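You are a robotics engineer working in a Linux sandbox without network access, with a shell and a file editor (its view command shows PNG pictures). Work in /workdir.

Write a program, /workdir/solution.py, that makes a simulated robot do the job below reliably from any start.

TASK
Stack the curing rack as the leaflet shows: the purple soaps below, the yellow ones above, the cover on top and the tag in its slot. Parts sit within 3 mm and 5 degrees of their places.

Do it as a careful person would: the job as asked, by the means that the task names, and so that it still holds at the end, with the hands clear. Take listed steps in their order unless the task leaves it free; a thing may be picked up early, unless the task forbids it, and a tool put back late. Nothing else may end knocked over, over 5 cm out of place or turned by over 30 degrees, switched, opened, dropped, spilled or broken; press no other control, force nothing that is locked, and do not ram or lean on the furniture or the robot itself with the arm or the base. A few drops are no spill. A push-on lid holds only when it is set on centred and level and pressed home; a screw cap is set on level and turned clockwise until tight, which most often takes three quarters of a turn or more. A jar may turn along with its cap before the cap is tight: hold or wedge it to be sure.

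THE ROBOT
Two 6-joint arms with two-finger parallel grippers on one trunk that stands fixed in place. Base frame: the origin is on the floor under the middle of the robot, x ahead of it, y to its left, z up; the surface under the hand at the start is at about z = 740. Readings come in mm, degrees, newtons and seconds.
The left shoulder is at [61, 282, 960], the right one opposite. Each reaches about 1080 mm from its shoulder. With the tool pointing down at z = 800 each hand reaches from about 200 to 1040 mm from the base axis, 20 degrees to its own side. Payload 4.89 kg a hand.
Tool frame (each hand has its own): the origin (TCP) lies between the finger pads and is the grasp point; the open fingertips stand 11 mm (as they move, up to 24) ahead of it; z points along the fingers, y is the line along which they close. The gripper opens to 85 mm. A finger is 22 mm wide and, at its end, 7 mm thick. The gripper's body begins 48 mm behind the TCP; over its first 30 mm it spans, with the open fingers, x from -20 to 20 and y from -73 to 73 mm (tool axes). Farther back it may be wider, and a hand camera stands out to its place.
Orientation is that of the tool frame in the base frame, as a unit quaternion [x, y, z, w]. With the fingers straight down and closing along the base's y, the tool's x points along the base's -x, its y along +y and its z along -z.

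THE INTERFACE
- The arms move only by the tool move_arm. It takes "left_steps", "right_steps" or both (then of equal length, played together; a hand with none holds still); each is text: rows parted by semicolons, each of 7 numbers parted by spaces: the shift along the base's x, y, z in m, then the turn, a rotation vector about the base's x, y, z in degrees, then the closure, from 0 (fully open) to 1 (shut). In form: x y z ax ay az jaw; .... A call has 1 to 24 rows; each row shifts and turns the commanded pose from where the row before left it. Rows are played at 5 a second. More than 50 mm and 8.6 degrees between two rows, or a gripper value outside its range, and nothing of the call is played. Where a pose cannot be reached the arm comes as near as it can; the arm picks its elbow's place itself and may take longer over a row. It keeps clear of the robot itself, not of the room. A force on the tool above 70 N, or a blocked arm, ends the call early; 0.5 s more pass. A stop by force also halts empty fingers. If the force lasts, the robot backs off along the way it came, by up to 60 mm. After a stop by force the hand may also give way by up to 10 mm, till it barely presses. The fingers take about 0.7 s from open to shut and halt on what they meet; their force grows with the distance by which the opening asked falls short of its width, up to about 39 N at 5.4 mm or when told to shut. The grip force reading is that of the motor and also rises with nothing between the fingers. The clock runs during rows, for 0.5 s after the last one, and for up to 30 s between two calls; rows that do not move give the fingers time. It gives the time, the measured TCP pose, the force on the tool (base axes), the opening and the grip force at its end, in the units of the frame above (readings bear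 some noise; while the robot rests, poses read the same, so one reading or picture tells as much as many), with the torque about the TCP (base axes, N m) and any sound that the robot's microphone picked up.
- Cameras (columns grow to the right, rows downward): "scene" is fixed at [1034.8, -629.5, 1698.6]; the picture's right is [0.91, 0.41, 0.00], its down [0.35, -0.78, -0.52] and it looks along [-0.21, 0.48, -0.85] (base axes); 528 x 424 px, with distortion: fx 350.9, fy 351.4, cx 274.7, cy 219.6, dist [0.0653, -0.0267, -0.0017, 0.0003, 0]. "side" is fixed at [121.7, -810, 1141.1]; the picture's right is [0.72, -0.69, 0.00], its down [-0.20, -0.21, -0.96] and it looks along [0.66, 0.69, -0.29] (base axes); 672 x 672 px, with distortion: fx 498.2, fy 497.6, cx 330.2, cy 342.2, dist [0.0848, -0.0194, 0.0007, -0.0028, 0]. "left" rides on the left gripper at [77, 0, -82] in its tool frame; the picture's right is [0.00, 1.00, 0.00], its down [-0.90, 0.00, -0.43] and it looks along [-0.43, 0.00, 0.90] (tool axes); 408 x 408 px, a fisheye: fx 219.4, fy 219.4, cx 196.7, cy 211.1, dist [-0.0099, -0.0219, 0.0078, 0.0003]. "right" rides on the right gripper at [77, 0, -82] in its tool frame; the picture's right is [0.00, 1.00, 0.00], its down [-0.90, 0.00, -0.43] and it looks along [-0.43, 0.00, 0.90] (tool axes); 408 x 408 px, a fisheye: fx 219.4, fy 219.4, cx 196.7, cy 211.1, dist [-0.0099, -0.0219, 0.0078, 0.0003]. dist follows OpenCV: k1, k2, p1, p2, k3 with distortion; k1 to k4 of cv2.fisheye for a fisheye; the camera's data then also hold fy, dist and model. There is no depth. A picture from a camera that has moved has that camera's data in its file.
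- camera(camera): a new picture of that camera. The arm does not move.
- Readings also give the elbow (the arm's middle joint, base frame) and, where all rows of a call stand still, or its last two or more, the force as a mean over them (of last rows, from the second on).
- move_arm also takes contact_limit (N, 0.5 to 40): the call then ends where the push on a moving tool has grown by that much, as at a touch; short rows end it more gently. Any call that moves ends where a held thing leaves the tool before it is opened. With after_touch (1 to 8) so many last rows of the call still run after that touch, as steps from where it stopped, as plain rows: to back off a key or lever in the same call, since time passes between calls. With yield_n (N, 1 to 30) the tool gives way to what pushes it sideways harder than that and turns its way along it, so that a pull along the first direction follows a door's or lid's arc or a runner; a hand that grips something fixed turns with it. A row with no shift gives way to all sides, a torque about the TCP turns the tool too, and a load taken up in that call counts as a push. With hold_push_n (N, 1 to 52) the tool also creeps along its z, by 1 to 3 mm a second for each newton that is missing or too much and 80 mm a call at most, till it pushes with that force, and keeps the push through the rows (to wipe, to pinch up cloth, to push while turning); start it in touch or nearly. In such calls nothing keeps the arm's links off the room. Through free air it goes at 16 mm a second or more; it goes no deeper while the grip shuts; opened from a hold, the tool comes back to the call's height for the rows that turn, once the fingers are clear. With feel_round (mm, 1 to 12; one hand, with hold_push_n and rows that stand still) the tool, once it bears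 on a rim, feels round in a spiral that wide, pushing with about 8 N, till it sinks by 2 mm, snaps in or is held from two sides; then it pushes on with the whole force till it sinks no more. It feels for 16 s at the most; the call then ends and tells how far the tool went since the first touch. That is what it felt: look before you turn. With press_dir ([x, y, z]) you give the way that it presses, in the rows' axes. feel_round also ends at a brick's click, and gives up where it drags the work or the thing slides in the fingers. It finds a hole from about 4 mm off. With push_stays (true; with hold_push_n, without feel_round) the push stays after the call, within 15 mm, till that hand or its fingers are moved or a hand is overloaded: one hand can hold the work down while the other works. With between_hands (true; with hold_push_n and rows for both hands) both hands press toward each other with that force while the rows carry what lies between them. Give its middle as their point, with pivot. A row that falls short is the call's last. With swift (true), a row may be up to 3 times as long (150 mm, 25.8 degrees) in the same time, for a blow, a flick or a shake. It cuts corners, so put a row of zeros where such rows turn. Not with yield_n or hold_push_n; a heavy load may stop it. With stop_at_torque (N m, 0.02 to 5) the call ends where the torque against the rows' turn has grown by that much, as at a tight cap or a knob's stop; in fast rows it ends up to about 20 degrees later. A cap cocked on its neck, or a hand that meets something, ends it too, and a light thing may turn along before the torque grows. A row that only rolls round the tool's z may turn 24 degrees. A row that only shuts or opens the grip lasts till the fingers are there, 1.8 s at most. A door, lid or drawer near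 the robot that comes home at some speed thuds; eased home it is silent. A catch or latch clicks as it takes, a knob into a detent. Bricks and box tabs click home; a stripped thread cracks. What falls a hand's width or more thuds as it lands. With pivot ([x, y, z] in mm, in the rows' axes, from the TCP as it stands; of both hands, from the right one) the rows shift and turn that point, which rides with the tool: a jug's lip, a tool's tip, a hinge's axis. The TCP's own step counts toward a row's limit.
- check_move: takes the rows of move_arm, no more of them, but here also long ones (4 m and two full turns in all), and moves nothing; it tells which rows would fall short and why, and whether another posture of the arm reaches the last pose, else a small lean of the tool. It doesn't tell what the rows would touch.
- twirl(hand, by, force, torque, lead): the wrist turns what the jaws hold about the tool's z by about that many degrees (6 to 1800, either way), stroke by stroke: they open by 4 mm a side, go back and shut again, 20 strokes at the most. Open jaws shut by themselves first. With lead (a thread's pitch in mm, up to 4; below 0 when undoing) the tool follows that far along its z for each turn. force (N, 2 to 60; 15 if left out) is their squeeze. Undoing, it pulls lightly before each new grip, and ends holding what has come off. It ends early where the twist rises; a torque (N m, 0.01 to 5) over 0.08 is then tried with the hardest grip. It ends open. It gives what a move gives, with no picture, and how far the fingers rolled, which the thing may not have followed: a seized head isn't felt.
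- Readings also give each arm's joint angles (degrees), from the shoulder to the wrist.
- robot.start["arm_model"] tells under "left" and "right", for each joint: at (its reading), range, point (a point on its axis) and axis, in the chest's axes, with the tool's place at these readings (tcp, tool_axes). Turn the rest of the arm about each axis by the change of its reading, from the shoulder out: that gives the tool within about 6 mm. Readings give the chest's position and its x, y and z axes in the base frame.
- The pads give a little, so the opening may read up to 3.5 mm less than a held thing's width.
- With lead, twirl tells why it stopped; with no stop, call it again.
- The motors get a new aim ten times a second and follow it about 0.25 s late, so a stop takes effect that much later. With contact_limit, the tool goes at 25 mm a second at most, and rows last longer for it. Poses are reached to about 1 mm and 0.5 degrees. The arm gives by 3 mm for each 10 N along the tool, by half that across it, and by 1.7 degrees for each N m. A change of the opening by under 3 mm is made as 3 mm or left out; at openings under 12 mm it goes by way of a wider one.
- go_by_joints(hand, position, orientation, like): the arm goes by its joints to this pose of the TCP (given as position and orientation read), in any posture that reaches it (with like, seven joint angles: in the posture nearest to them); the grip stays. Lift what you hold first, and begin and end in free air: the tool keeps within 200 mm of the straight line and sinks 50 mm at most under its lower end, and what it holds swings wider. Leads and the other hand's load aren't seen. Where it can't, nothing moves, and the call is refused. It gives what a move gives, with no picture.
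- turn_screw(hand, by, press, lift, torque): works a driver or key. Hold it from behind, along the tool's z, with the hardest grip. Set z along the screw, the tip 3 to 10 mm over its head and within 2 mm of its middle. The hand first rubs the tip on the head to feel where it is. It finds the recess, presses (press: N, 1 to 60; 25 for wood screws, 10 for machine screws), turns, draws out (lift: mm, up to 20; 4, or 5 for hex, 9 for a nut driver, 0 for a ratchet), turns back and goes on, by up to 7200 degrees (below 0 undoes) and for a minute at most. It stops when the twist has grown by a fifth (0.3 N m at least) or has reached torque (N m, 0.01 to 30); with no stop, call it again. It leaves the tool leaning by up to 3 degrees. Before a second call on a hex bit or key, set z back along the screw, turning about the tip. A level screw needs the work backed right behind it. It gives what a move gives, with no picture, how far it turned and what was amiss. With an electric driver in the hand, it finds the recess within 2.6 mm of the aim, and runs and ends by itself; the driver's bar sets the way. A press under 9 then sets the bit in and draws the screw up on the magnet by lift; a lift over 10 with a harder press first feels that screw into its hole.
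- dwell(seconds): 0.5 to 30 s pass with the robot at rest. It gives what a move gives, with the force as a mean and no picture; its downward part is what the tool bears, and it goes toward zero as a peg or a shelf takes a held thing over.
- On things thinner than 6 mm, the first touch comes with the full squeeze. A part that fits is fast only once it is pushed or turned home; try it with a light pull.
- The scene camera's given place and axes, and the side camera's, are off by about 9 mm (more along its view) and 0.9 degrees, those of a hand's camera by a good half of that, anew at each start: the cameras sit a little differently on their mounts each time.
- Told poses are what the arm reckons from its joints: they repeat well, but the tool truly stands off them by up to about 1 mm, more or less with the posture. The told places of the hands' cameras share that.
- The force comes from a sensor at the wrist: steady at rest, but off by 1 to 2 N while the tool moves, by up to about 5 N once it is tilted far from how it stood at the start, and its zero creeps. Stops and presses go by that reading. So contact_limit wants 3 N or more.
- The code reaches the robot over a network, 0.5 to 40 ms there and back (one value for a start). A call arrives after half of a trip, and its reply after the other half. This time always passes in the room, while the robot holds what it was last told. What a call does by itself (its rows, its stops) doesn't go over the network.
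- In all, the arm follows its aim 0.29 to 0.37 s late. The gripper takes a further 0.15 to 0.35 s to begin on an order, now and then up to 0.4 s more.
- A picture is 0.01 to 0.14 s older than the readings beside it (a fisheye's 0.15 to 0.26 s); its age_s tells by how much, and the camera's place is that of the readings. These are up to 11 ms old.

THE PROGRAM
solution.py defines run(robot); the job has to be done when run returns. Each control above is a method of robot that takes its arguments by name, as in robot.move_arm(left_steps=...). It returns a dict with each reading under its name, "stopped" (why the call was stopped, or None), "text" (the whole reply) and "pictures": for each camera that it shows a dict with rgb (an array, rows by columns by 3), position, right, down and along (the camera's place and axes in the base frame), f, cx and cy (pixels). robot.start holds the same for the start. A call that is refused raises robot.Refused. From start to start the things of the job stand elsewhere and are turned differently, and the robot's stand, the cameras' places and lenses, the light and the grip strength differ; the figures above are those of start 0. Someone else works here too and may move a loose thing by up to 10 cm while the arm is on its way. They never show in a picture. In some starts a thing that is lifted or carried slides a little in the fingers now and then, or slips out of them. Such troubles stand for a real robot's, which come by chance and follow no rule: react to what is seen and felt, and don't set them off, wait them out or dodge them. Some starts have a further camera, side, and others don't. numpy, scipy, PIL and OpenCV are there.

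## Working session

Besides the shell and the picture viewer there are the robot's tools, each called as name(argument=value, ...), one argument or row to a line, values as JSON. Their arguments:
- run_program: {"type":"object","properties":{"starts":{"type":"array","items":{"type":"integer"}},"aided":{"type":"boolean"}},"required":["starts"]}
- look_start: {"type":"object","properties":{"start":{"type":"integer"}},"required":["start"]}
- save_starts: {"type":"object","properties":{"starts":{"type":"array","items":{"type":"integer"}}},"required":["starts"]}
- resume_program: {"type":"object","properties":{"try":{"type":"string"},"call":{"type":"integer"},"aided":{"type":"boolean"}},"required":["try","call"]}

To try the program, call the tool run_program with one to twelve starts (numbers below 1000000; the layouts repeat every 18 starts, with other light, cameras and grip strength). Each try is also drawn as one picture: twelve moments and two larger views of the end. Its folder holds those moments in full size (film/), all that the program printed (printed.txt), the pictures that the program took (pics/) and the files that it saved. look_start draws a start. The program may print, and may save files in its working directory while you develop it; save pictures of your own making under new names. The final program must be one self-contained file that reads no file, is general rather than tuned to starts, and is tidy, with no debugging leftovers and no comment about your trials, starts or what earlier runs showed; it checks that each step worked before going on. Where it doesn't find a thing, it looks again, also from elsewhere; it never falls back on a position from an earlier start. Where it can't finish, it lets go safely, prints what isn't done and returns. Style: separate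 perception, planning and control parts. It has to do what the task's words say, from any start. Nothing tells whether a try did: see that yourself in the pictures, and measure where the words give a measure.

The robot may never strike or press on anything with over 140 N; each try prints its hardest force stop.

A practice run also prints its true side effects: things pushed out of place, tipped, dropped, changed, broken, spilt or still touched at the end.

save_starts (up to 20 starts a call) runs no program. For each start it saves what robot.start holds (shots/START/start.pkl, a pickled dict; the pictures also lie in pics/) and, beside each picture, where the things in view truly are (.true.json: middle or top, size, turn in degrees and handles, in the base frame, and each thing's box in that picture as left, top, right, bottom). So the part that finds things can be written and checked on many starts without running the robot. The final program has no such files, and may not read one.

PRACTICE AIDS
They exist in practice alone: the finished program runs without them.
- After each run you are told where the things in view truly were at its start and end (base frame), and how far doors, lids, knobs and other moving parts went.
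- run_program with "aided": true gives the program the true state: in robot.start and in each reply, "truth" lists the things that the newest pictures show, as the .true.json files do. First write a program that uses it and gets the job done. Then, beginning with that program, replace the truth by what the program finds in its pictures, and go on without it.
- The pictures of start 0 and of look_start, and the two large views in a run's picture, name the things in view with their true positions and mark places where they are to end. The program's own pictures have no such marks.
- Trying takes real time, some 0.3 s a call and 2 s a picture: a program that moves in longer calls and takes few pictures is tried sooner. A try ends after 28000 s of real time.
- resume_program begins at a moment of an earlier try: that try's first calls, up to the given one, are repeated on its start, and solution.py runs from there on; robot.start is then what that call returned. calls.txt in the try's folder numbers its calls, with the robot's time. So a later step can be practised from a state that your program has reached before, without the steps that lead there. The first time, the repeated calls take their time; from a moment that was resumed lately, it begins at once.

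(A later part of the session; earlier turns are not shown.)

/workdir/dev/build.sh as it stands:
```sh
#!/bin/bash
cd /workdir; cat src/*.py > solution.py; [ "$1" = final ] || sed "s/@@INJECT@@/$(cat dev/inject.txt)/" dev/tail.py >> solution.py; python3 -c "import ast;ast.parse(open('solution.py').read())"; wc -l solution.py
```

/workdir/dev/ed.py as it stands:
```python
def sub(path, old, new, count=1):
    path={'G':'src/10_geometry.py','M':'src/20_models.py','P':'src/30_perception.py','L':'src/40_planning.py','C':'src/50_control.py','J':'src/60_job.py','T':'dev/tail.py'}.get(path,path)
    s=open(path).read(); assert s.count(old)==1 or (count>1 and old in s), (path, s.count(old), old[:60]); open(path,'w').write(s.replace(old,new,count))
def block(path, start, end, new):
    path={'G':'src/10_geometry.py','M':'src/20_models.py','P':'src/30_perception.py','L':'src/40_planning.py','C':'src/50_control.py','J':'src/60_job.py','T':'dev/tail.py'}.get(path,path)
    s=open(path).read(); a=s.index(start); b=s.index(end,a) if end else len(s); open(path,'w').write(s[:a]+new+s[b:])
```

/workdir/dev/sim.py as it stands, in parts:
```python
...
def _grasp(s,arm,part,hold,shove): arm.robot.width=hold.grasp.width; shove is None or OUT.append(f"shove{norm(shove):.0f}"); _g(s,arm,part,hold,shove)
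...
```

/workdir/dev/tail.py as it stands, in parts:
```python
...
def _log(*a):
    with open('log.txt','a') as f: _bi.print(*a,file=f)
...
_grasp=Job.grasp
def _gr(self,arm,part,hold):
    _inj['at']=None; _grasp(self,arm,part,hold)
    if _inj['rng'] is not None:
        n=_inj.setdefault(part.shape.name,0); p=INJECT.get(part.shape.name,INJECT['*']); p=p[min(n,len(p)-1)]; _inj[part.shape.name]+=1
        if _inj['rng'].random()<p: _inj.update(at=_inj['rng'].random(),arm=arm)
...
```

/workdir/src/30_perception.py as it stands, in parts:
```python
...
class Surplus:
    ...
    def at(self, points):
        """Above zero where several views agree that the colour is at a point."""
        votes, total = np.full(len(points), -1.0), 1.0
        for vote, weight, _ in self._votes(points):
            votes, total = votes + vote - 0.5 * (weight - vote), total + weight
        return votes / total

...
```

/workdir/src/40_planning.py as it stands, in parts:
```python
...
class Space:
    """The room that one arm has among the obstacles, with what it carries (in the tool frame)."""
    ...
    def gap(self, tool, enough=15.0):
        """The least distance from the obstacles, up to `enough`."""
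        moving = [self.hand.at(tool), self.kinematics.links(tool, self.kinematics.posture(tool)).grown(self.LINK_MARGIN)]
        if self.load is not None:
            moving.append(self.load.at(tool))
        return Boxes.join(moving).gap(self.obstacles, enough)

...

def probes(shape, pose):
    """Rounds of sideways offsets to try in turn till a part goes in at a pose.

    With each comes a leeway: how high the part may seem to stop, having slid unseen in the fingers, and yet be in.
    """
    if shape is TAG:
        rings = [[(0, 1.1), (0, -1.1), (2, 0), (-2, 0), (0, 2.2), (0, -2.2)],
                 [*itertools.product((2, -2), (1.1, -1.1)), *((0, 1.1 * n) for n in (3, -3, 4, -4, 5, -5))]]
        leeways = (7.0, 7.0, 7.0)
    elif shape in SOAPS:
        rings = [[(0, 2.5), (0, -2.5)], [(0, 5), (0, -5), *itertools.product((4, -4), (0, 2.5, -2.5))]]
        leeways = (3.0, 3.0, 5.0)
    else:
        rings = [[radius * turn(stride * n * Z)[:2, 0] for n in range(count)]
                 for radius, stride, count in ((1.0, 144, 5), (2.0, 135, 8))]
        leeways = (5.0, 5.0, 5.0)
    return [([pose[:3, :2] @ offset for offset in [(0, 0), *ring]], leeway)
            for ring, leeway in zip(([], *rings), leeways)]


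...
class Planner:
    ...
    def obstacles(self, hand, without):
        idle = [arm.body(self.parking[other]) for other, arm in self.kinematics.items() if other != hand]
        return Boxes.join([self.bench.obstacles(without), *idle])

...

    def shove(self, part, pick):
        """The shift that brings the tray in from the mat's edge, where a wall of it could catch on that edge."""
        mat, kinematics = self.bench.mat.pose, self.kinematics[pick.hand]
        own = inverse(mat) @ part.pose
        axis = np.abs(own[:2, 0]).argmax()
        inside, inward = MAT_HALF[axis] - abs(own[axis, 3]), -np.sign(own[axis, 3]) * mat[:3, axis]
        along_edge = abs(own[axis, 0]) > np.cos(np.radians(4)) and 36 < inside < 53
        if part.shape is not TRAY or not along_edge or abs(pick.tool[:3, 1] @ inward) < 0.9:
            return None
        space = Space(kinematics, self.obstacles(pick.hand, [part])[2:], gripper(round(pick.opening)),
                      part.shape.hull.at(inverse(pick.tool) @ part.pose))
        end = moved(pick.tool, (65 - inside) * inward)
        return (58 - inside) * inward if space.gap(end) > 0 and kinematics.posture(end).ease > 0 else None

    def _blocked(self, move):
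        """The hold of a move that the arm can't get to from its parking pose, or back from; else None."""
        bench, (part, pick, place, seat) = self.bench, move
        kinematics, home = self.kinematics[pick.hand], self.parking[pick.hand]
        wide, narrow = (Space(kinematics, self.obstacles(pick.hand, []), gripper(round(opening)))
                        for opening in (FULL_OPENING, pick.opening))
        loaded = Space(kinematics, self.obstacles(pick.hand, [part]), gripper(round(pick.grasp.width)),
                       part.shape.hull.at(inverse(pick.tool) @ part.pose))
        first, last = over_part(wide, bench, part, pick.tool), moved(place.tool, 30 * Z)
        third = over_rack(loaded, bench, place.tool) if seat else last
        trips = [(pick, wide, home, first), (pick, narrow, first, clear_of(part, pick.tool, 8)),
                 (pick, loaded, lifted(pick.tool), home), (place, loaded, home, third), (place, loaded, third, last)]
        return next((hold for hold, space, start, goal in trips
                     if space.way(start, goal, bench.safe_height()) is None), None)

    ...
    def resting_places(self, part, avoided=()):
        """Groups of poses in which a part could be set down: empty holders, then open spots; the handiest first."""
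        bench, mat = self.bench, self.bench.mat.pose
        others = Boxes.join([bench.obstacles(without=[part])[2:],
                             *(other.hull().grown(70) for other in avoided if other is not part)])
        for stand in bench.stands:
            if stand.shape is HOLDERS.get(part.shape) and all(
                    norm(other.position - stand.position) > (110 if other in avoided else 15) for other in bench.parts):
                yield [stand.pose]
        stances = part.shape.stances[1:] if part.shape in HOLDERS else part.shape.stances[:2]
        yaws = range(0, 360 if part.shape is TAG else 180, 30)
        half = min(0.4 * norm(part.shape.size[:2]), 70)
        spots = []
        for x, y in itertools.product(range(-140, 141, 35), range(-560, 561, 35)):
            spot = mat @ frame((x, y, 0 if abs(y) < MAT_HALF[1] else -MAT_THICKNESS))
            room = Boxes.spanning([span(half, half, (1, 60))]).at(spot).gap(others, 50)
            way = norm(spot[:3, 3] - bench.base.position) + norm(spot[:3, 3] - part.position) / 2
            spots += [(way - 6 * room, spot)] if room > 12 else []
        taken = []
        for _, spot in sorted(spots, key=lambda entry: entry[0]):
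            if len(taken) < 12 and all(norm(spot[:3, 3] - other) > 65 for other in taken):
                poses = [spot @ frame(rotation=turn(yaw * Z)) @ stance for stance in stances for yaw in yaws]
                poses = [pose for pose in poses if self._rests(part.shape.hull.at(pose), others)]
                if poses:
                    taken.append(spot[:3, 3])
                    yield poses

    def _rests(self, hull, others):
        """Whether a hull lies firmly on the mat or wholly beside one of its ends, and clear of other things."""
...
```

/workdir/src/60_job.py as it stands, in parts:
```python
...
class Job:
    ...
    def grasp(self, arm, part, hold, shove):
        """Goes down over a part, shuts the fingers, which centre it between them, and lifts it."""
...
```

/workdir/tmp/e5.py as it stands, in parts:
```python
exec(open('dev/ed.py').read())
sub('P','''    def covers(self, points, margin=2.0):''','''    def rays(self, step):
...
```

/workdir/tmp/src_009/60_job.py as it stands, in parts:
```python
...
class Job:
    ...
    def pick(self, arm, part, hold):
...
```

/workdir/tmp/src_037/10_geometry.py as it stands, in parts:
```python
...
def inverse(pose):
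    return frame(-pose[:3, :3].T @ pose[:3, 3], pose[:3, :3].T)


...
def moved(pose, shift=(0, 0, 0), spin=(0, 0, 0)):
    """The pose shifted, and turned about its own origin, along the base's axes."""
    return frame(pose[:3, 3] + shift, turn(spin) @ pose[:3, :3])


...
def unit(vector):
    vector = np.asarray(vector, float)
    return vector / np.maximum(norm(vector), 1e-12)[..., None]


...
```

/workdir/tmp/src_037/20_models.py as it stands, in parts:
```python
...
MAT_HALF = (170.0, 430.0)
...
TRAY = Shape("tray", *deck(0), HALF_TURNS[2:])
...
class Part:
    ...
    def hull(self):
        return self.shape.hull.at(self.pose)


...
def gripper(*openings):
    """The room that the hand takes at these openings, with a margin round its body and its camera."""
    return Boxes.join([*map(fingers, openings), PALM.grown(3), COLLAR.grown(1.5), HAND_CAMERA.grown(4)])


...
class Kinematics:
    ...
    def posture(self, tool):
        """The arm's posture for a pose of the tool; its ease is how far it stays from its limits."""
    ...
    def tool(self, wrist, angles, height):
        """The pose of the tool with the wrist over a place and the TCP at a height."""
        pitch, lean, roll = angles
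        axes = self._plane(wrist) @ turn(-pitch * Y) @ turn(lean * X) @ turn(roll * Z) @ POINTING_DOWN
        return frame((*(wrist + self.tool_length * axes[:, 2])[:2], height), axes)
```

```bash
cd /workdir && cat > tmp/e.py <<'EOF'
exec(open('dev/ed.py').read())
block('L','''    def shove(self, part, pick):''','''    def _blocked(self, move):''','''    def shove(self, part, pick):
        """The shift by which the open hand is to push a part off the mat's edge before it grips; None if by none."""
        shift, kinematics = off_the_edge(self.bench.mat.pose, part.shape, part.pose), self.kinematics[pick.hand]
        if shift is None or abs(pick.tool[:3, 1] @ unit(shift)) < 0.9:
            return None
        space = Space(kinematics, self.obstacles(pick.hand, [part])[2:], gripper(round(pick.opening)),
                      part.shape.hull.at(inverse(pick.tool) @ part.pose))
        end = moved(pick.tool, shift + (pick.opening - pick.grasp.width) / 2 * unit(shift))
        return shift if space.gap(end) > 0 and kinematics.posture(end).ease > 0 else None

''')
sub('L','''def probes(shape, pose):''','''def off_the_edge(mat, shape, pose):
    """The shift that brings the tray in, where a wall of it lies along the mat's edge and could catch; else None."""
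    own = inverse(mat) @ pose
    axis = np.abs(own[:2, 0]).argmax()
    inside = MAT_HALF[axis] - abs(own[axis, 3])
    if shape is TRAY and abs(own[axis, 0]) > np.cos(np.radians(4)) and 36 < inside < 53:
        return (inside - 58) * np.sign(own[axis, 3]) * mat[:3, axis]
    return None


def probes(shape, pose):''')
sub('L','''                poses = [pose for pose in poses if self._rests(part.shape.hull.at(pose), others)]
''','''                poses = [pose for pose in poses if self._rests(part.shape.hull.at(pose), others)
                         and off_the_edge(mat, part.shape, pose) is None]
''')
sub('T','''def _gr(self,arm,part,hold):
    _inj['at']=None; _grasp(self,arm,part,hold)''','''def _gr(self,arm,part,hold,shove):
    if shove is not None: _log('   shove',shove.round(1))
    _inj['at']=None; _grasp(self,arm,part,hold,shove)''')
EOF
python3 tmp/e.py && dev/build.sh && (time python3 dev/sim.py 037_start218 036_start213 037_start219) 2>&1 | tail; sed -n 480,790p src/30_perception.py
```

```text
2473 solution.py
037_start218 ok 20 52s shove14
036_start213 ok 21 79s shove7
037_start219 ok 20 77s 

real	3m28.223s
user	3m26.960s
sys	0m0.106s
    return [pose for score, pose in sorted(found, key=lambda match: -match[0])]


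def settle(shape, surplus, anchors, dice):
    """The best few unlike poses, as (score, pose), from a random search that begins at points of the part."""
    def scores(positions, turns, marks):
        points, normals = (array[:marks] @ np.swapaxes(turns, -1, -2) for array in (shape.skin, shape.normals))
        points = points + positions[..., None, :]
        return surplus.covered(points, normals) - (points[..., 2].min(-1) < BENCH_HEIGHT - 4)

    turns = Rotation.from_quat(dice.normal(size=(len(anchors), 4)) * ((0.3, 0.3, 1, 1) if shape in DECKS else 1))
    positions, turns = anchors - turns.apply(dice.choice(shape.inside, len(anchors))), turns.as_matrix()
    marks = 80
    for count, width in ((120, 8.0), (60, 6.0), (30, 4.0), (20, 3.0), (16, 2.0), (12, 1.5), (12, 1.0)):
        best, marks = np.argsort(-scores(positions, turns, marks))[:count], 9600 // count
        steps = width * dice.normal(size=(count, 30, 6)) * (np.arange(30) > 0)[:, None]
        spins = Rotation.from_rotvec(steps[..., 3:].reshape(-1, 3) * 2.5 / shape.size.max()).as_matrix()
        positions, turns = positions[best, None] + steps[..., :3], spins.reshape(count, 30, 3, 3) @ turns[best, None]
        best = np.arange(count), scores(positions, turns, marks).argmax(1)
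        positions, turns = positions[best], turns[best]
    kept = []
    for score, pose in sorted(zip(scores(positions, turns, marks), map(frame, positions, turns)), key=lambda m: -m[0]):
        if all(max(misfit(Part(shape, pose), other)) > 8 for _, other in kept):
            kept.append((score, pose))
    return kept[:4]


def best_views(part, views, count=6):
    """The views in which a part looks largest."""
    def area(view):
        eye = apply(inverse(part.pose), view.eye)
        return np.abs(eye) @ (1 / part.shape.size) / norm(eye) ** 3

    showing = [view for view in views if view.covers(apply(part.pose, part.shape.inside[:40])).mean() > 0.4]
    return sorted(showing, key=area, reverse=True)[:count]


class Sighting(namedtuple("Sighting", "shape pose edges colour count")):
    """A fitted pose, and how well the part's edges and its colour bear it out."""

    @property
    def merit(self):
        return self.edges + self.colour / 2

    @property
    def convincing(self):
        return self.merit > 0.85 or (self.edges > (0.3 if self.shape is TAG else 0.52) and self.colour > 0.2)

    @property
    def plausible(self):
        """Whether it is good enough for a part that was expected just there; the tag's edge shows little colour."""
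        coloured = self.colour > 0.35 or self.shape is TAG
        return self.convincing or (self.edges > 0.3 and self.colour > 0.6) or (self.edges > 0.45 and coloured)


def sight(part, views, others, spread, axes=np.eye(3)):
    """Fits a part to views, from where it is believed to be and by a wider search, and keeps the better."""
    if not views:
        return Sighting(part.shape, part.pose, 0.0, 0.0, 0)
    others = [other for other in others if other is not part]
    sightings = []
    for search_ in (False, True):
        pose, share, count = fit(part, views, others, spread, axes, search_)
        if part.shape is POST:
            pose = moved(part.pose, pose[:3, 3] - part.position, np.degrees(cross(part.pose[:3, 2], pose[:3, 2])))
        sightings.append(Sighting(part.shape, pose, share, likeness(Part(part.shape, pose), views, others), count))
    return max(sightings, key=lambda sighting: sighting.merit)


def resting_spread(shape):
    """How far a part may rest from a level pose that is roughly right."""
    tilt = 6.0 if shape in SOAPS else 1.5
    return (4, 4, 4, tilt, tilt, 3.0 if shape in DECKS else 6.0)


def has_room(part, others, overlap):
    """Whether a part overlaps none of the others by more than so many mm."""
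    return part.hull().gap(Boxes.join(other.hull() for other in others), 1.0) > -overlap


def search(shape, wanted, volume, views, known):
    """Looks for so many parts of a kind, resting level, that are not among the known ones."""
    waiting, found = [Part(shape, pose) for pose in proposals(shape, volume)], []
    for _ in range(6):
        alike = [other for other in known + found if other.shape is shape]
        waiting = [part for part in waiting if has_room(part, alike, 8.0)]
        batch, waiting = waiting[:wanted + 2], waiting[wanted + 2:]
        sightings = []
        for part in batch:
            chosen = best_views(part, views)
            part.pose = sight(part, chosen, known + found, resting_spread(shape)).pose
            sightings.append(sight(part, chosen, known + found, resting_spread(shape)))
        for sighting in sorted((s for s in sightings if s.convincing), key=lambda s: -s.merit):
            part = Part(shape, sighting.pose)
            if len(found) < wanted and has_room(part, known + found, 3.0):
                found.append(part)
        if len(found) == wanted:
            break
    return found


def sight_tumbled(part, views, others):
    """Fits a part that may lie at any slant, from a rough pose."""
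    for spread in (4.0, 2.5, 1.5):
        slant = 100 * spread / part.shape.size.max()
        seen = sight(part, best_views(part, views), others, (spread, spread, spread, slant, slant, slant))
        part = Part(part.shape, seen.pose)
    return seen


def search_tumbled(shape, bench, views):
    """Looks for one more part of a kind, at any height and slant."""
    poses = tumbled_proposals(shape, Surplus(views, bench, shape.key), bench.mat)[:8]
    sightings = [sight_tumbled(Part(shape, pose), views, bench.things()) for pose in poses]
    for seen in sorted(sightings, key=lambda seen: -seen.merit):
        part, clear = Part(shape, seen.pose), seen.convincing and seen.edges > 0.58 and seen.count > 250
        if clear and has_room(part, bench.all(shape), 0.7 * shape.size.min()):
            return part
    return None


def sight_at_rest(part, views, others, mat):
    """Fits a loose part; it is taken to lie level on the mat unless the views speak against that."""
    views, others = best_views(part, views), [other for other in others if other is not part]
    free = sight(part, views, others, np.array(resting_spread(part.shape)) / 2)
    axis = free.pose[:3, np.abs(free.pose[2, :3]).argmax()]
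    level_ = moved(free.pose, spin=np.degrees(cross(axis * np.sign(axis[2]), Z)))
    level_ = moved(level_, (mat.position[2] - part.shape.hull.at(level_).corners()[:, 2].min()) * Z)
    flat = sight(Part(part.shape, level_), views, others, (2, 2, 0.1, 0.02, 0.02, 2))
    return flat if flat.merit > free.merit - (0.2 if part.shape is TAG else 0.06) else free


def sight_near(part, view, others, doubt):
    """Fits a loose part in a near view; it lies as level as believed unless the view clearly speaks against that."""
    seen = sight(part, [view], others, (doubt, doubt, 0.5, 0.3, 0.3, 1.2 * doubt))
    if seen.edges > 0.7 or part.shape is TAG:
        return seen
    aslant = sight(part, [view], others, (doubt, doubt, 2, 3, 3, 1.2 * doubt))
    return aslant if aslant.edges > seen.edges + 0.2 else seen


def sight_in_hand(part, view, others):
    """Fits a held part, which can slide and swing between the pads; a soap can also sit cocked there.

    One view tells little of small slides, and nothing sure of a part that is half hidden by others,
    so the part is taken to lie as believed unless it clearly doesn't.
    """
    axes, others = view.tool[:3, :3], [other for other in others if other is not part]
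    _, share, count = fit(part, [view], others, (0.6, 1.0, 0.6, 0.4, 0.3, 0.4), axes, search=False)
    still = Sighting(part.shape, part.pose, share, likeness(part, [view], others), count)
    if still.edges > 0.78 or count < 0.75 * len(visible_edges(part, view, [])[0]):
        return still
    slid, turns = sight(part, [view], others, (5, 1.0, 5, 0.4, 1.0, 0.4), axes), Y
    if part.shape is not POST:
        swung = sight(part, [view], others, (5, 1.0, 5, 0.4, 6.0, 0.4), axes)
        slid = swung if swung.edges > slid.edges + 0.05 else slid
    if part.shape in SOAPS:
        cocked = sight(part, [view], others, (3, 1.0, 3, 2.5, 1.0, 2.5), axes)
        slid, turns = (cocked, np.ones(3)) if cocked.edges > slid.edges + 0.2 else (slid, turns)
    shift, spin = (axes.T @ change for change in difference(part.pose, slid.pose))
    slid = slid._replace(pose=moved(part.pose, axes @ (shift * (1, 0, 1)), axes @ (spin * turns)))
    corners = part.shape.hull.corners()
    stride = norm(view.project(apply(slid.pose, corners)) - view.project(apply(part.pose, corners))).max()
    return slid if slid.edges > max(0.45, still.edges + 0.22) and stride > 2.5 else still


def stands_of(parts):
    """The holders that upright posts and an upright tag come in."""
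    return [Part(HOLDERS[part.shape], part.pose @ (np.eye(4) if part.pose[2, 2] > 0 else HALF_TURNS[0]))
            for part in parts if part.shape in HOLDERS and abs(part.pose[2, 2]) > 0.95]


def orient_tag(tag, views, mat):
    """Turns the tag's pose so that its z points to the printed side, and its x away from the robot or down."""
    if tag.pose[2, 2] < 0.95:
        line = np.array([(0, y, z) for y in range(-28, 29, 2) for z in range(7, 17, 2)])
        upper, lower = (sum(sample(view.tones, view.project(apply(tag.pose, side * line))).mean()
                            for view in best_views(tag, views, 3)) for side in (1, -1))
        tag.pose = tag.pose @ (HALF_TURNS[0] if lower > upper else np.eye(4))
    if tag.pose[:3, 0] @ (mat.pose[:3, 0] - 3 * Z) < 0:
        tag.pose = tag.pose @ HALF_TURNS[2]


def misfit(part, pose):
    """How far a part is from a pose, in mm and in degrees, whichever of its like sides is up."""
    if part.shape is POST:
        angle = np.degrees(np.arccos(min(1.0, abs(part.pose[:3, 2] @ pose[:3, 2]))))
    else:
        angle = min(norm(difference(part.pose, pose @ alike)[1]) for alike in part.shape.alike)
    return norm(part.position - pose[:3, 3]), angle


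def astray(part, pose, doubt=0.0):
    """Whether a pose, measured with so many mm of doubt, lies too far from the place where a part belongs."""
    distance, angle = misfit(part, pose)
    return distance > 2.8 + doubt or angle > 4.5


def volume_over(bench, views, floor=0.0):
    return Volume(views, bench.mat.pose @ frame((60, 0, floor)), (330, 620), np.arange(-6, 97, 6), 3.0, 650)


def follow_mat(bench, views):
    """Fits the mat to near views of it."""
    mat, pose = bench.mat, find_mat(views)
    mat.pose = mat.pose if pose is None else pose
    for spread in (12, 3):
        mat.pose = fit(mat, views[:12], [], (spread, spread, 1e-3, 1e-3, 1e-3, spread / 6)).pose


def follow_rack(bench, views):
    """Fits the rack by its top deck, and searches for it nearby if it has been moved."""
    deck = bench.top_deck()
    believed = deck.pose

    def fitted(pose):
        bench.shift(deck, min((pose @ alike for alike in deck.shape.alike),
                              key=lambda twin: norm(difference(believed, twin)[1])))
        for spread in (4, 1.5):
            seen = sight(deck, best_views(deck, views), bench.things(), (spread, spread, 0.5, 0.05, 0.05, spread / 2))
            bench.shift(deck, seen.pose)
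        return seen

    best = fitted(believed)
    if not best.convincing:
        volume = volume_over(bench, views, believed[2, 3] - bench.mat.position[2])
        near = [pose for pose in proposals(deck.shape, volume) if norm(pose[:3, 3] - believed[:3, 3]) < 200]
        best = max([best] + [fitted(pose) for pose in near[:6]], key=lambda seen: seen.merit)
    bench.shift(deck, best.pose if best.convincing else believed)


def review_seats(bench, views, seats):
    """Empties those of the seats whose parts the views clearly show astray or gone, and returns them."""
    emptied = []
    for seat in seats:
        part, others = bench.seated[seat], bench.things(without=[bench.seated[seat]])
        showing = best_views(part, views)
        if not showing:
            continue
        still = fit(part, showing, others, (0.8, 0.8, 0.5, 0.8, 0.8, 0.8), search=False)
        seen = sight(part, showing, others, (3, 3, 3, 3, 3, 3))
        if seen.edges < 0.5 and part.shape is not TAG:
            leaning = sight_tumbled(part, showing, others)
            seen = leaning if leaning.edges > 0.65 else seen
        if seen.convincing and seen.count > 100 and seen.edges > still.share + 0.2 and astray(part, seen.pose, 2.0):
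            part.pose = seen.pose
            del bench.seated[seat]
        elif gone(part, showing, others) and still.share < 0.5:
            bench.forget(part)
        emptied += [] if seat in bench.seated else [seat]
    return emptied


def find_in_seats(bench, views):
    """Looks whether parts that are lacking have come to lie in the seats that wait for them."""
    for seat in bench.waiting():
        part = Part(seat.shape, bench.place_of(seat))
        if seat.shape in bench.lacking() and has_room(part, bench.loose(), 3.0):
            seen = sight(part, best_views(part, views), bench.things(), (1, 1, 1, 1, 1, 1))
            if seen.convincing and seen.count > 250 and not astray(part, seen.pose, -0.8):
                bench.parts.append(part)
                bench.seated[seat] = part


def find_lacking(bench, views):
    """Searches for the parts that are lacking: first among those that rest level, then among the fallen."""
    volume, new = volume_over(bench, views), []
    for shape, count in bench.lacking().items():
        found = search(shape, count, volume, views, bench.parts)
        bench.parts += found
        new += found
    for part in new:
        others = bench.things() + stands_of(new)
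        seen = sight_at_rest(part, views, others, bench.mat)
        aslant = sight_tumbled(part, views, others) if seen.edges < 0.7 else seen
        part.pose = (aslant if aslant.edges > seen.edges + 0.15 else seen).pose
    stands = [stand for stand in stands_of(new)
              if all(norm(stand.position - other.position) > 15 for other in bench.stands)]
    bench.stands = (bench.stands + stands)[:KIT[POST] + KIT[TAG]]
    for shape in bench.lacking() if bench.base else []:
        while shape in bench.lacking() and (part := search_tumbled(shape, bench, views)):
            bench.parts.append(part)


def take_stock(bench, views):
    """Brings what is believed into line with the views, and searches for the parts that are lacking."""
    if bench.base:
        follow_rack(bench, views)
        review_seats(bench, views, bench.open_seats())
    for part in bench.loose():
        seen = sight_at_rest(part, views, bench.things(), bench.mat)
        part.pose = seen.pose
        if not seen.convincing:
            bench.forget(part)
    if bench.base:
        find_in_seats(bench, views)
    if bench.lacking():
        find_lacking(bench, views)
    for tag in bench.loose(TAG):
        orient_tag(tag, views, bench.mat)
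```

```bash
cd /workdir && cp -r src tmp/src_047 && dev/build.sh
```

```text
2473 solution.py
```

run_program(
  starts=[218,236,231,222,223,224,225,226,227],
)

```text
start 218: the program ran to its end; ended at 1204 s after 502 calls; force stops 0; side effects: none; picture: runs/047_start218/film.png
truly, at the start (base frame, mm): curing rack base middle [588.0, 474.0, 766.0], turned -45.0 degrees; fresh lavender soap middle [436.0, 576.0, 778.0], turned -42.0 degrees; rack post middle [433.0, 454.0, 795.0], turned -45.0 degrees; fresh lavender soap middle [242.0, 603.0, 762.0], turned -174.0 degrees; rack post middle [395.0, 493.0, 795.0], turned -45.0 degrees; fresh lavender soap middle [411.0, 654.0, 762.0], turned -139.0 degrees; rack post middle [356.0, 532.0, 795.0], turned -45.0 degrees; fresh lavender soap middle [309.0, 762.0, 762.0], turned 156.0 degrees; rack post middle [317.0, 571.0, 795.0], turned -45.0 degrees; fresh lemongrass soap middle [689.0, 320.0, 778.0], turned -42.0 degrees; rack post middle [567.0, 319.0, 795.0], turned -45.0 degrees; fresh lemongrass soap middle [732.0, 278.0, 778.0], turned -47.0 degrees; rack post middle [606.0, 280.0, 795.0], turned -45.0 degrees; fresh lemongrass soap middle [701.0, 117.0, 761.0], turned -135.0 degrees; rack post middle [645.0, 241.0, 795.0], turned -45.0 degrees; fresh lemongrass soap middle [839.0, 221.0, 762.0], turned -139.0 degrees
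truly, at the end (base frame, mm): curing rack base middle [588.0, 473.0, 766.0], turned -45.0 degrees; fresh lavender soap middle [538.0, 525.0, 800.0], turned -45.0 degrees; rack post middle [467.0, 520.0, 818.0], turned -45.0 degrees; fresh lavender soap middle [639.0, 423.0, 800.0], turned -45.0 degrees; rack post middle [467.0, 520.0, 912.0], turned -30.0 degrees; fresh lavender soap middle [572.0, 491.0, 800.0], turned -45.0 degrees; rack post middle [711.0, 428.0, 912.0], turned -76.0 degrees; fresh lavender soap middle [605.0, 457.0, 800.0], turned -45.0 degrees; rack post middle [544.0, 595.0, 912.0], turned -60.0 degrees; fresh lemongrass soap middle [605.0, 457.0, 894.0], turned 135.0 degrees; rack post middle [710.0, 428.0, 818.0], turned -30.0 degrees; fresh lemongrass soap middle [640.0, 422.0, 894.0], turned -46.0 degrees; rack post middle [634.0, 352.0, 818.0], turned -45.0 degrees; fresh lemongrass soap middle [571.0, 491.0, 894.0], turned 135.0 degrees; rack post middle [544.0, 596.0, 818.0], turned -15.0 degrees; fresh lemongrass soap middle [538.0, 525.0, 894.0], turned 135.0 degrees
[502] The rack is stacked.

start 236: the program ran to its end; ended at 2591 s after 990 calls; force stops 0; side effects: wj rack soap10 on the floor; wj rack soap11 on the floor; picture: runs/047_start236/film.png
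truly, at the start (base frame, mm): curing rack base middle [588.0, 474.0, 766.0], turned -45.0 degrees; fresh lavender soap middle [436.0, 576.0, 778.0], turned -42.0 degrees; rack post middle [433.0, 454.0, 795.0], turned -45.0 degrees; fresh lavender soap middle [242.0, 603.0, 762.0], turned -174.0 degrees; rack post middle [395.0, 493.0, 795.0], turned -45.0 degrees; fresh lavender soap middle [411.0, 654.0, 762.0], turned -139.0 degrees; rack post middle [356.0, 532.0, 795.0], turned -45.0 degrees; fresh lavender soap middle [309.0, 762.0, 762.0], turned 156.0 degrees; rack post middle [317.0, 571.0, 795.0], turned -45.0 degrees; fresh lemongrass soap middle [689.0, 320.0, 778.0], turned -42.0 degrees; rack post middle [567.0, 319.0, 795.0], turned -45.0 degrees; fresh lemongrass soap middle [732.0, 278.0, 778.0], turned -47.0 degrees; rack post middle [606.0, 280.0, 795.0], turned -45.0 degrees; fresh lemongrass soap middle [701.0, 117.0, 761.0], turned -135.0 degrees; rack post middle [645.0, 241.0, 795.0], turned -45.0 degrees; fresh lemongrass soap middle [839.0, 221.0, 762.0], turned -139.0 degrees
truly, at the end (base frame, mm): 
[251] Trouble: the post slipped out of the fingers.
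[543] Trouble: the post does not go in.
[636] Trouble: the tray is not where it was.
[716] Trouble: the tray is not where it was.
[795] Trouble: the tray is not where it was.
[891] Trouble: the tray is not where it was.
[990] Not done: yellow soap 1, yellow soap 2, yellow soap 3, yellow soap 4, upper post 1, upper post 2, upper post 3, upper post 4, cover.

start 231: the program ran to its end; ended at 1305 s after 529 calls; force stops 0; side effects: none; picture: runs/047_start231/film.png
truly, at the start (base frame, mm): curing rack base middle [804.0, 35.0, 766.0], turned -90.0 degrees; fresh lavender soap middle [768.0, 215.0, 778.0], turned -87.0 degrees; rack post middle [680.0, 130.0, 795.0], turned -90.0 degrees; fresh lavender soap middle [768.0, 275.0, 778.0], turned -92.0 degrees; rack post middle [680.0, 185.0, 795.0], turned -90.0 degrees; fresh lavender soap middle [768.0, 335.0, 778.0], turned -89.0 degrees; rack post middle [680.0, 240.0, 795.0], turned -90.0 degrees; fresh lavender soap middle [751.0, 448.0, 762.0], turned 99.0 degrees; rack post middle [680.0, 295.0, 795.0], turned -90.0 degrees; fresh lemongrass soap middle [673.0, -303.0, 762.0], turned 78.0 degrees; rack post middle [680.0, -60.0, 795.0], turned -90.0 degrees; fresh lemongrass soap middle [750.0, -146.0, 762.0], turned -180.0 degrees; rack post middle [680.0, -115.0, 795.0], turned -90.0 degrees; fresh lemongrass soap middle [768.0, -265.0, 778.0], turned -89.0 degrees; rack post middle [680.0, -170.0, 795.0], turned -90.0 degrees; fresh lemongrass soap middle [768.0, -325.0, 778.0], turned -93.0 degrees
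truly, at the end (base frame, mm): curing rack base middle [804.0, 35.0, 766.0], turned -90.0 degrees; fresh lavender soap middle [805.0, 107.0, 800.0], turned -90.0 degrees; rack post middle [751.0, 153.0, 818.0], turned -75.0 degrees; fresh lavender soap middle [804.0, 11.0, 800.0], turned -90.0 degrees; rack post middle [859.0, 153.0, 818.0], turned -75.0 degrees; fresh lavender soap middle [805.0, 59.0, 800.0], turned -90.0 degrees; rack post middle [751.0, 153.0, 912.0], turned -75.0 degrees; fresh lavender soap middle [806.0, -37.0, 800.0], turned 90.0 degrees; rack post middle [859.0, 153.0, 912.0], turned -105.0 degrees; fresh lemongrass soap middle [805.0, 107.0, 894.0], turned -90.0 degrees; rack post middle [751.0, -83.0, 818.0], turned -90.0 degrees; fresh lemongrass soap middle [804.0, 12.0, 894.0], turned -90.0 degrees; rack post middle [859.0, -83.0, 818.0], turned -106.0 degrees; fresh lemongrass soap middle [805.0, -37.0, 894.0], turned -90.0 degrees; rack post middle [751.0, -83.0, 912.0], turned -90.0 degrees; fresh lemongrass soap middle [805.0, 59.0, 894.0], turned -90.0 degrees
[529] The rack is stacked.

start 222: the program ran to its end; ended at 1505 s after 469 calls; force stops 0; side effects: none; picture: runs/047_start222/film.png
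truly, at the start (base frame, mm): curing rack base middle [856.0, -16.0, 766.0], turned -92.0 degrees; fresh lavender soap middle [737.0, 316.0, 762.0], turned -147.0 degrees; rack post middle [735.0, 83.0, 795.0], turned -92.0 degrees; fresh lavender soap middle [844.0, 165.0, 762.0], turned 177.0 degrees; rack post middle [736.0, 138.0, 795.0], turned -92.0 degrees; fresh lavender soap middle [832.0, 274.0, 762.0], turned 177.0 degrees; rack post middle [738.0, 193.0, 795.0], turned -92.0 degrees; fresh lavender soap middle [824.0, 399.0, 762.0], turned 104.0 degrees; rack post middle [740.0, 248.0, 795.0], turned -92.0 degrees; fresh lemongrass soap middle [814.0, -194.0, 778.0], turned -89.0 degrees; rack post middle [728.0, -106.0, 795.0], turned -92.0 degrees; fresh lemongrass soap middle [812.0, -254.0, 778.0], turned -94.0 degrees; rack post middle [727.0, -161.0, 795.0], turned -92.0 degrees; fresh lemongrass soap middle [698.0, -370.0, 762.0], turned -160.0 degrees; rack post middle [725.0, -216.0, 795.0], turned -92.0 degrees; fresh lemongrass soap middle [838.0, -376.0, 762.0], turned 177.0 degrees
truly, at the end (base frame, mm): curing rack base middle [856.0, -16.0, 766.0], turned -92.0 degrees; fresh lavender soap middle [737.0, 316.0, 762.0], turned -147.0 degrees; rack post middle [735.0, 83.0, 795.0], turned -92.0 degrees; fresh lavender soap middle [844.0, 165.0, 762.0], turned 177.0 degrees; rack post middle [736.0, 138.0, 795.0], turned -92.0 degrees; fresh lavender soap middle [832.0, 274.0, 762.0], turned 177.0 degrees; rack post middle [738.0, 193.0, 795.0], turned -92.0 degrees; fresh lavender soap middle [824.0, 399.0, 762.0], turned 104.0 degrees; rack post middle [740.0, 248.0, 795.0], turned -92.0 degrees; fresh lemongrass soap middle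 [814.0, -194.0, 778.0], turned -89.0 degrees; rack post middle [728.0, -106.0, 795.0], turned -92.0 degrees; fresh lemongrass soap middle [812.0, -254.0, 778.0], turned -94.0 degrees; rack post middle [727.0, -161.0, 795.0], turned -92.0 degrees; fresh lemongrass soap middle [698.0, -370.0, 762.0], turned -160.0 degrees; rack post middle [725.0, -216.0, 795.0], turned -92.0 degrees; fresh lemongrass soap middle [838.0, -376.0, 762.0], turned 177.0 degrees
[137] Trouble: no tag can be brought to its place.
[203] Trouble: no tag can be brought to its place.
[269] Trouble: no tag can be brought to its place.
[335] Trouble: no tag can be brought to its place.
[401] Trouble: no tag can be brought to its place.
[467] Trouble: no tag can be brought to its place.
[469] Not done: tag, purple soap 1, purple soap 2, purple soap 3, purple soap 4, lower post 1, lower post 2, lower post 3, lower post 4, tray, yellow soap 1, yellow soap 2, yellow soap 3, yellow soap 4, upper post 1, upper post 2, upper post 3, upper post 4, cover.

start 223: the program ran to its end; ended at 1454 s after 580 calls; force stops 0; side effects: none; picture: runs/047_start223/film.png
truly, at the start (base frame, mm): curing rack base middle [754.0, 35.0, 766.0], turned -90.0 degrees; fresh lavender soap middle [721.0, 197.0, 778.0], turned -99.0 degrees; rack post middle [630.0, 130.0, 795.0], turned -90.0 degrees; fresh lavender soap middle [715.0, 262.0, 762.0], turned -174.0 degrees; rack post middle [630.0, 185.0, 795.0], turned -90.0 degrees; fresh lavender soap middle [718.0, 335.0, 778.0], turned -89.0 degrees; rack post middle [630.0, 240.0, 795.0], turned -90.0 degrees; fresh lavender soap middle [743.0, 438.0, 762.0], turned 102.0 degrees; rack post middle [630.0, 295.0, 795.0], turned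 -90.0 degrees; fresh lemongrass soap middle [677.0, -327.0, 762.0], turned -174.0 degrees; rack post middle [630.0, -60.0, 795.0], turned -90.0 degrees; fresh lemongrass soap middle [701.0, -185.0, 762.0], turned -174.0 degrees; rack post middle [630.0, -115.0, 795.0], turned -90.0 degrees; fresh lemongrass soap middle [585.0, -314.0, 761.0], turned -180.0 degrees; rack post middle [630.0, -170.0, 795.0], turned -90.0 degrees; fresh lemongrass soap middle [729.0, -399.0, 761.0], turned -90.0 degrees
truly, at the end (base frame, mm): curing rack base middle [754.0, 35.0, 766.0], turned -90.0 degrees; fresh lavender soap middle [755.0, 60.0, 800.0], turned -90.0 degrees; rack post middle [701.0, 153.0, 818.0], turned -90.0 degrees; fresh lavender soap middle [755.0, 11.0, 800.0], turned -90.0 degrees; rack post middle [809.0, 153.0, 818.0], turned -74.0 degrees; fresh lavender soap middle [754.0, 108.0, 800.0], turned -90.0 degrees; rack post middle [701.0, 153.0, 912.0], turned -74.0 degrees; fresh lavender soap middle [754.0, -37.0, 800.0], turned -90.0 degrees; rack post middle [809.0, 153.0, 912.0], turned -105.0 degrees; fresh lemongrass soap middle [756.0, 60.0, 894.0], turned -90.0 degrees; rack post middle [701.0, -83.0, 818.0], turned -90.0 degrees; fresh lemongrass soap middle [755.0, 108.0, 894.0], turned -91.0 degrees; rack post middle [809.0, -83.0, 818.0], turned -105.0 degrees; fresh lemongrass soap middle [755.0, 11.0, 894.0], turned -91.0 degrees; rack post middle [701.0, -82.0, 912.0], turned -89.0 degrees; fresh lemongrass soap middle [755.0, -37.0, 894.0], turned -90.0 degrees
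[580] The rack is stacked.

start 224: the program ran to its end; ended at 1444 s after 579 calls; force stops 0; side effects: none; picture: runs/047_start224/film.png
truly, at the start (base frame, mm): curing rack base middle [804.0, -15.0, 766.0], turned -90.0 degrees; fresh lavender soap middle [628.0, 37.0, 759.0], turned -180.0 degrees; rack post middle [680.0, 80.0, 795.0], turned -90.0 degrees; fresh lavender soap middle [771.0, 204.0, 762.0], turned -177.0 degrees; rack post middle [680.0, 135.0, 795.0], turned -90.0 degrees; fresh lavender soap middle [768.0, 285.0, 778.0], turned -89.0 degrees; rack post middle [680.0, 190.0, 795.0], turned -90.0 degrees; fresh lavender soap middle [769.0, 376.0, 762.0], turned 91.0 degrees; rack post middle [680.0, 245.0, 795.0], turned -90.0 degrees; fresh lemongrass soap middle [765.0, -178.0, 762.0], turned -177.0 degrees; rack post middle [680.0, -110.0, 795.0], turned -90.0 degrees; fresh lemongrass soap middle [628.0, -346.0, 760.0], turned -180.0 degrees; rack post middle [680.0, -165.0, 795.0], turned -90.0 degrees; fresh lemongrass soap middle [751.0, -261.0, 762.0], turned -177.0 degrees; rack post middle [680.0, -220.0, 795.0], turned -90.0 degrees; fresh lemongrass soap middle [710.0, -399.0, 762.0], turned -158.0 degrees
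truly, at the end (base frame, mm): curing rack base middle [804.0, -15.0, 766.0], turned -90.0 degrees; fresh lavender soap middle [805.0, 9.0, 800.0], turned -89.0 degrees; rack post middle [751.0, 103.0, 818.0], turned -90.0 degrees; fresh lavender soap middle [805.0, -40.0, 800.0], turned 90.0 degrees; rack post middle [859.0, 103.0, 818.0], turned -75.0 degrees; fresh lavender soap middle [805.0, 57.0, 800.0], turned -90.0 degrees; rack post middle [858.0, 103.0, 912.0], turned -120.0 degrees; fresh lavender soap middle [805.0, -87.0, 800.0], turned -90.0 degrees; rack post middle [858.0, -133.0, 912.0], turned -120.0 degrees; fresh lemongrass soap middle [805.0, 57.0, 894.0], turned -90.0 degrees; rack post middle [751.0, -133.0, 818.0], turned -90.0 degrees; fresh lemongrass soap middle [804.0, -39.0, 894.0], turned -90.0 degrees; rack post middle [859.0, -133.0, 818.0], turned -105.0 degrees; fresh lemongrass soap middle [804.0, 9.0, 894.0], turned -90.0 degrees; rack post middle [750.0, 103.0, 912.0], turned -90.0 degrees; fresh lemongrass soap middle [805.0, -86.0, 894.0], turned -90.0 degrees
[579] The rack is stacked.

start 225: the program ran to its end; ended at 1438 s after 570 calls; force stops 0; side effects: none; picture: runs/047_start225/film.png
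truly, at the start (base frame, mm): curing rack base middle [838.0, -27.0, 766.0], turned -90.0 degrees; fresh lavender soap middle [781.0, 260.0, 762.0], turned 176.0 degrees; rack post middle [714.0, 68.0, 795.0], turned -90.0 degrees; fresh lavender soap middle [753.0, 412.0, 760.0], turned 90.0 degrees; rack post middle [714.0, 123.0, 795.0], turned -90.0 degrees; fresh lavender soap middle [822.0, 405.0, 762.0], turned 90.0 degrees; rack post middle [715.0, 178.0, 795.0], turned -90.0 degrees; fresh lavender soap middle [804.0, 333.0, 778.0], turned -93.0 degrees; rack post middle [715.0, 233.0, 795.0], turned -90.0 degrees; fresh lemongrass soap middle [800.0, -207.0, 778.0], turned -87.0 degrees; rack post middle [713.0, -122.0, 795.0], turned -90.0 degrees; fresh lemongrass soap middle [800.0, -267.0, 778.0], turned -92.0 degrees; rack post middle [713.0, -177.0, 795.0], turned -90.0 degrees; fresh lemongrass soap middle [745.0, -446.0, 762.0], turned -95.0 degrees; rack post middle [712.0, -232.0, 795.0], turned -90.0 degrees; fresh lemongrass soap middle [729.0, -358.0, 762.0], turned 176.0 degrees
truly, at the end (base frame, mm): curing rack base middle [838.0, -27.0, 766.0], turned -90.0 degrees; fresh lavender soap middle [838.0, -51.0, 800.0], turned 90.0 degrees; rack post middle [785.0, 91.0, 818.0], turned -76.0 degrees; fresh lavender soap middle [838.0, -99.0, 800.0], turned -90.0 degrees; rack post middle [893.0, 91.0, 818.0], turned -117.0 degrees; fresh lavender soap middle [838.0, -3.0, 800.0], turned 90.0 degrees; rack post middle [786.0, 91.0, 912.0], turned -76.0 degrees; fresh lavender soap middle [838.0, 45.0, 800.0], turned -90.0 degrees; rack post middle [894.0, 90.0, 912.0], turned -107.0 degrees; fresh lemongrass soap middle [838.0, -51.0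, 894.0], turned -91.0 degrees; rack post middle [784.0, -145.0, 818.0], turned -106.0 degrees; fresh lemongrass soap middle [838.0, -99.0, 894.0], turned -90.0 degrees; rack post middle [892.0, -145.0, 818.0], turned -61.0 degrees; fresh lemongrass soap middle [838.0, 45.0, 894.0], turned -90.0 degrees; rack post middle [784.0, -145.0, 912.0], turned -106.0 degrees; fresh lemongrass soap middle [839.0, -3.0, 894.0], turned -90.0 degrees
[570] The rack is stacked.

start 226: the program ran to its end; ended at 1645 s after 646 calls; force stops 0; side effects: none; picture: runs/047_start226/film.png
truly, at the start (base frame, mm): curing rack base middle [804.0, 35.0, 766.0], turned -90.0 degrees; fresh lavender soap middle [652.0, 393.0, 762.0], turned -166.0 degrees; rack post middle [680.0, 130.0, 795.0], turned -90.0 degrees; fresh lavender soap middle [794.0, 254.0, 762.0], turned -178.0 degrees; rack post middle [680.0, 185.0, 795.0], turned -90.0 degrees; fresh lavender soap middle [768.0, 335.0, 778.0], turned -89.0 degrees; rack post middle [680.0, 240.0, 795.0], turned -90.0 degrees; fresh lavender soap middle [792.0, 429.0, 762.0], turned 99.0 degrees; rack post middle [680.0, 295.0, 795.0], turned -90.0 degrees; fresh lemongrass soap middle [768.0, -145.0, 778.0], turned -87.0 degrees; rack post middle [680.0, -60.0, 795.0], turned -90.0 degrees; fresh lemongrass soap middle [734.0, -231.0, 762.0], turned -178.0 degrees; rack post middle [680.0, -115.0, 795.0], turned -90.0 degrees; fresh lemongrass soap middle [666.0, -343.0, 762.0], turned 175.0 degrees; rack post middle [680.0, -170.0, 795.0], turned -90.0 degrees; fresh lemongrass soap middle [768.0, -376.0, 762.0], turned -86.0 degrees
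truly, at the end (base frame, mm): curing rack base middle [804.0, 35.0, 766.0], turned -90.0 degrees; fresh lavender soap middle [806.0, 59.0, 800.0], turned 90.0 degrees; rack post middle [751.0, 154.0, 818.0], turned -81.0 degrees; fresh lavender soap middle [805.0, 12.0, 800.0], turned 90.0 degrees; rack post middle [859.0, 153.0, 818.0], turned -75.0 degrees; fresh lavender soap middle [804.0, 107.0, 800.0], turned -90.0 degrees; rack post middle [751.0, 153.0, 912.0], turned -75.0 degrees; fresh lavender soap middle [804.0, -37.0, 800.0], turned -90.0 degrees; rack post middle [859.0, 153.0, 912.0], turned -105.0 degrees; fresh lemongrass soap middle [805.0, -37.0, 894.0], turned -90.0 degrees; rack post middle [751.0, -83.0, 818.0], turned -88.0 degrees; fresh lemongrass soap middle [805.0, 11.0, 894.0], turned -90.0 degrees; rack post middle [859.0, -82.0, 818.0], turned -105.0 degrees; fresh lemongrass soap middle [806.0, 107.0, 894.0], turned -90.0 degrees; rack post middle [751.0, -83.0, 912.0], turned -105.0 degrees; fresh lemongrass soap middle [806.0, 59.0, 894.0], turned -90.0 degrees
[258] Trouble: the post slipped out of the fingers.
[646] The rack is stacked.

start 227: the program ran to its end; ended at 1404 s after 565 calls; force stops 0; side effects: none; picture: runs/047_start227/film.png
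truly, at the start (base frame, mm): curing rack base middle [854.0, 35.0, 766.0], turned -90.0 degrees; fresh lavender soap middle [797.0, 241.0, 762.0], turned 178.0 degrees; rack post middle [730.0, 130.0, 795.0], turned -90.0 degrees; fresh lavender soap middle [705.0, 394.0, 762.0], turned 163.0 degrees; rack post middle [730.0, 185.0, 795.0], turned -90.0 degrees; fresh lavender soap middle [805.0, 363.0, 762.0], turned 178.0 degrees; rack post middle [730.0, 240.0, 795.0], turned -90.0 degrees; fresh lavender soap middle [820.0, 461.0, 762.0], turned 104.0 degrees; rack post middle [730.0, 295.0, 795.0], turned -90.0 degrees; fresh lemongrass soap middle [706.0, -316.0, 762.0], turned 173.0 degrees; rack post middle [730.0, -60.0, 795.0], turned -90.0 degrees; fresh lemongrass soap middle [754.0, -384.0, 762.0], turned -92.0 degrees; rack post middle [730.0, -115.0, 795.0], turned -90.0 degrees; fresh lemongrass soap middle [818.0, -265.0, 778.0], turned -89.0 degrees; rack post middle [730.0, -170.0, 795.0], turned -90.0 degrees; fresh lemongrass soap middle [685.0, -73.0, 761.0], turned -180.0 degrees
truly, at the end (base frame, mm): curing rack base middle [854.0, 35.0, 766.0], turned -90.0 degrees; fresh lavender soap middle [854.0, 11.0, 800.0], turned 90.0 degrees; rack post middle [801.0, 153.0, 818.0], turned -60.0 degrees; fresh lavender soap middle [855.0, -38.0, 800.0], turned 90.0 degrees; rack post middle [909.0, 153.0, 818.0], turned -120.0 degrees; fresh lavender soap middle [855.0, 58.0, 800.0], turned 90.0 degrees; rack post middle [801.0, 153.0, 912.0], turned -106.0 degrees; fresh lavender soap middle [855.0, 107.0, 800.0], turned 90.0 degrees; rack post middle [909.0, 153.0, 912.0], turned -106.0 degrees; fresh lemongrass soap middle [855.0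, 11.0, 894.0], turned -90.0 degrees; rack post middle [801.0, -83.0, 818.0], turned -106.0 degrees; fresh lemongrass soap middle [855.0, 59.0, 894.0], turned -90.0 degrees; rack post middle [909.0, -83.0, 818.0], turned -61.0 degrees; fresh lemongrass soap middle [854.0, -37.0, 894.0], turned -90.0 degrees; rack post middle [800.0, -83.0, 912.0], turned -106.0 degrees; fresh lemongrass soap middle [855.0, 108.0, 894.0], turned -90.0 degrees
[565] The rack is stacked.
```

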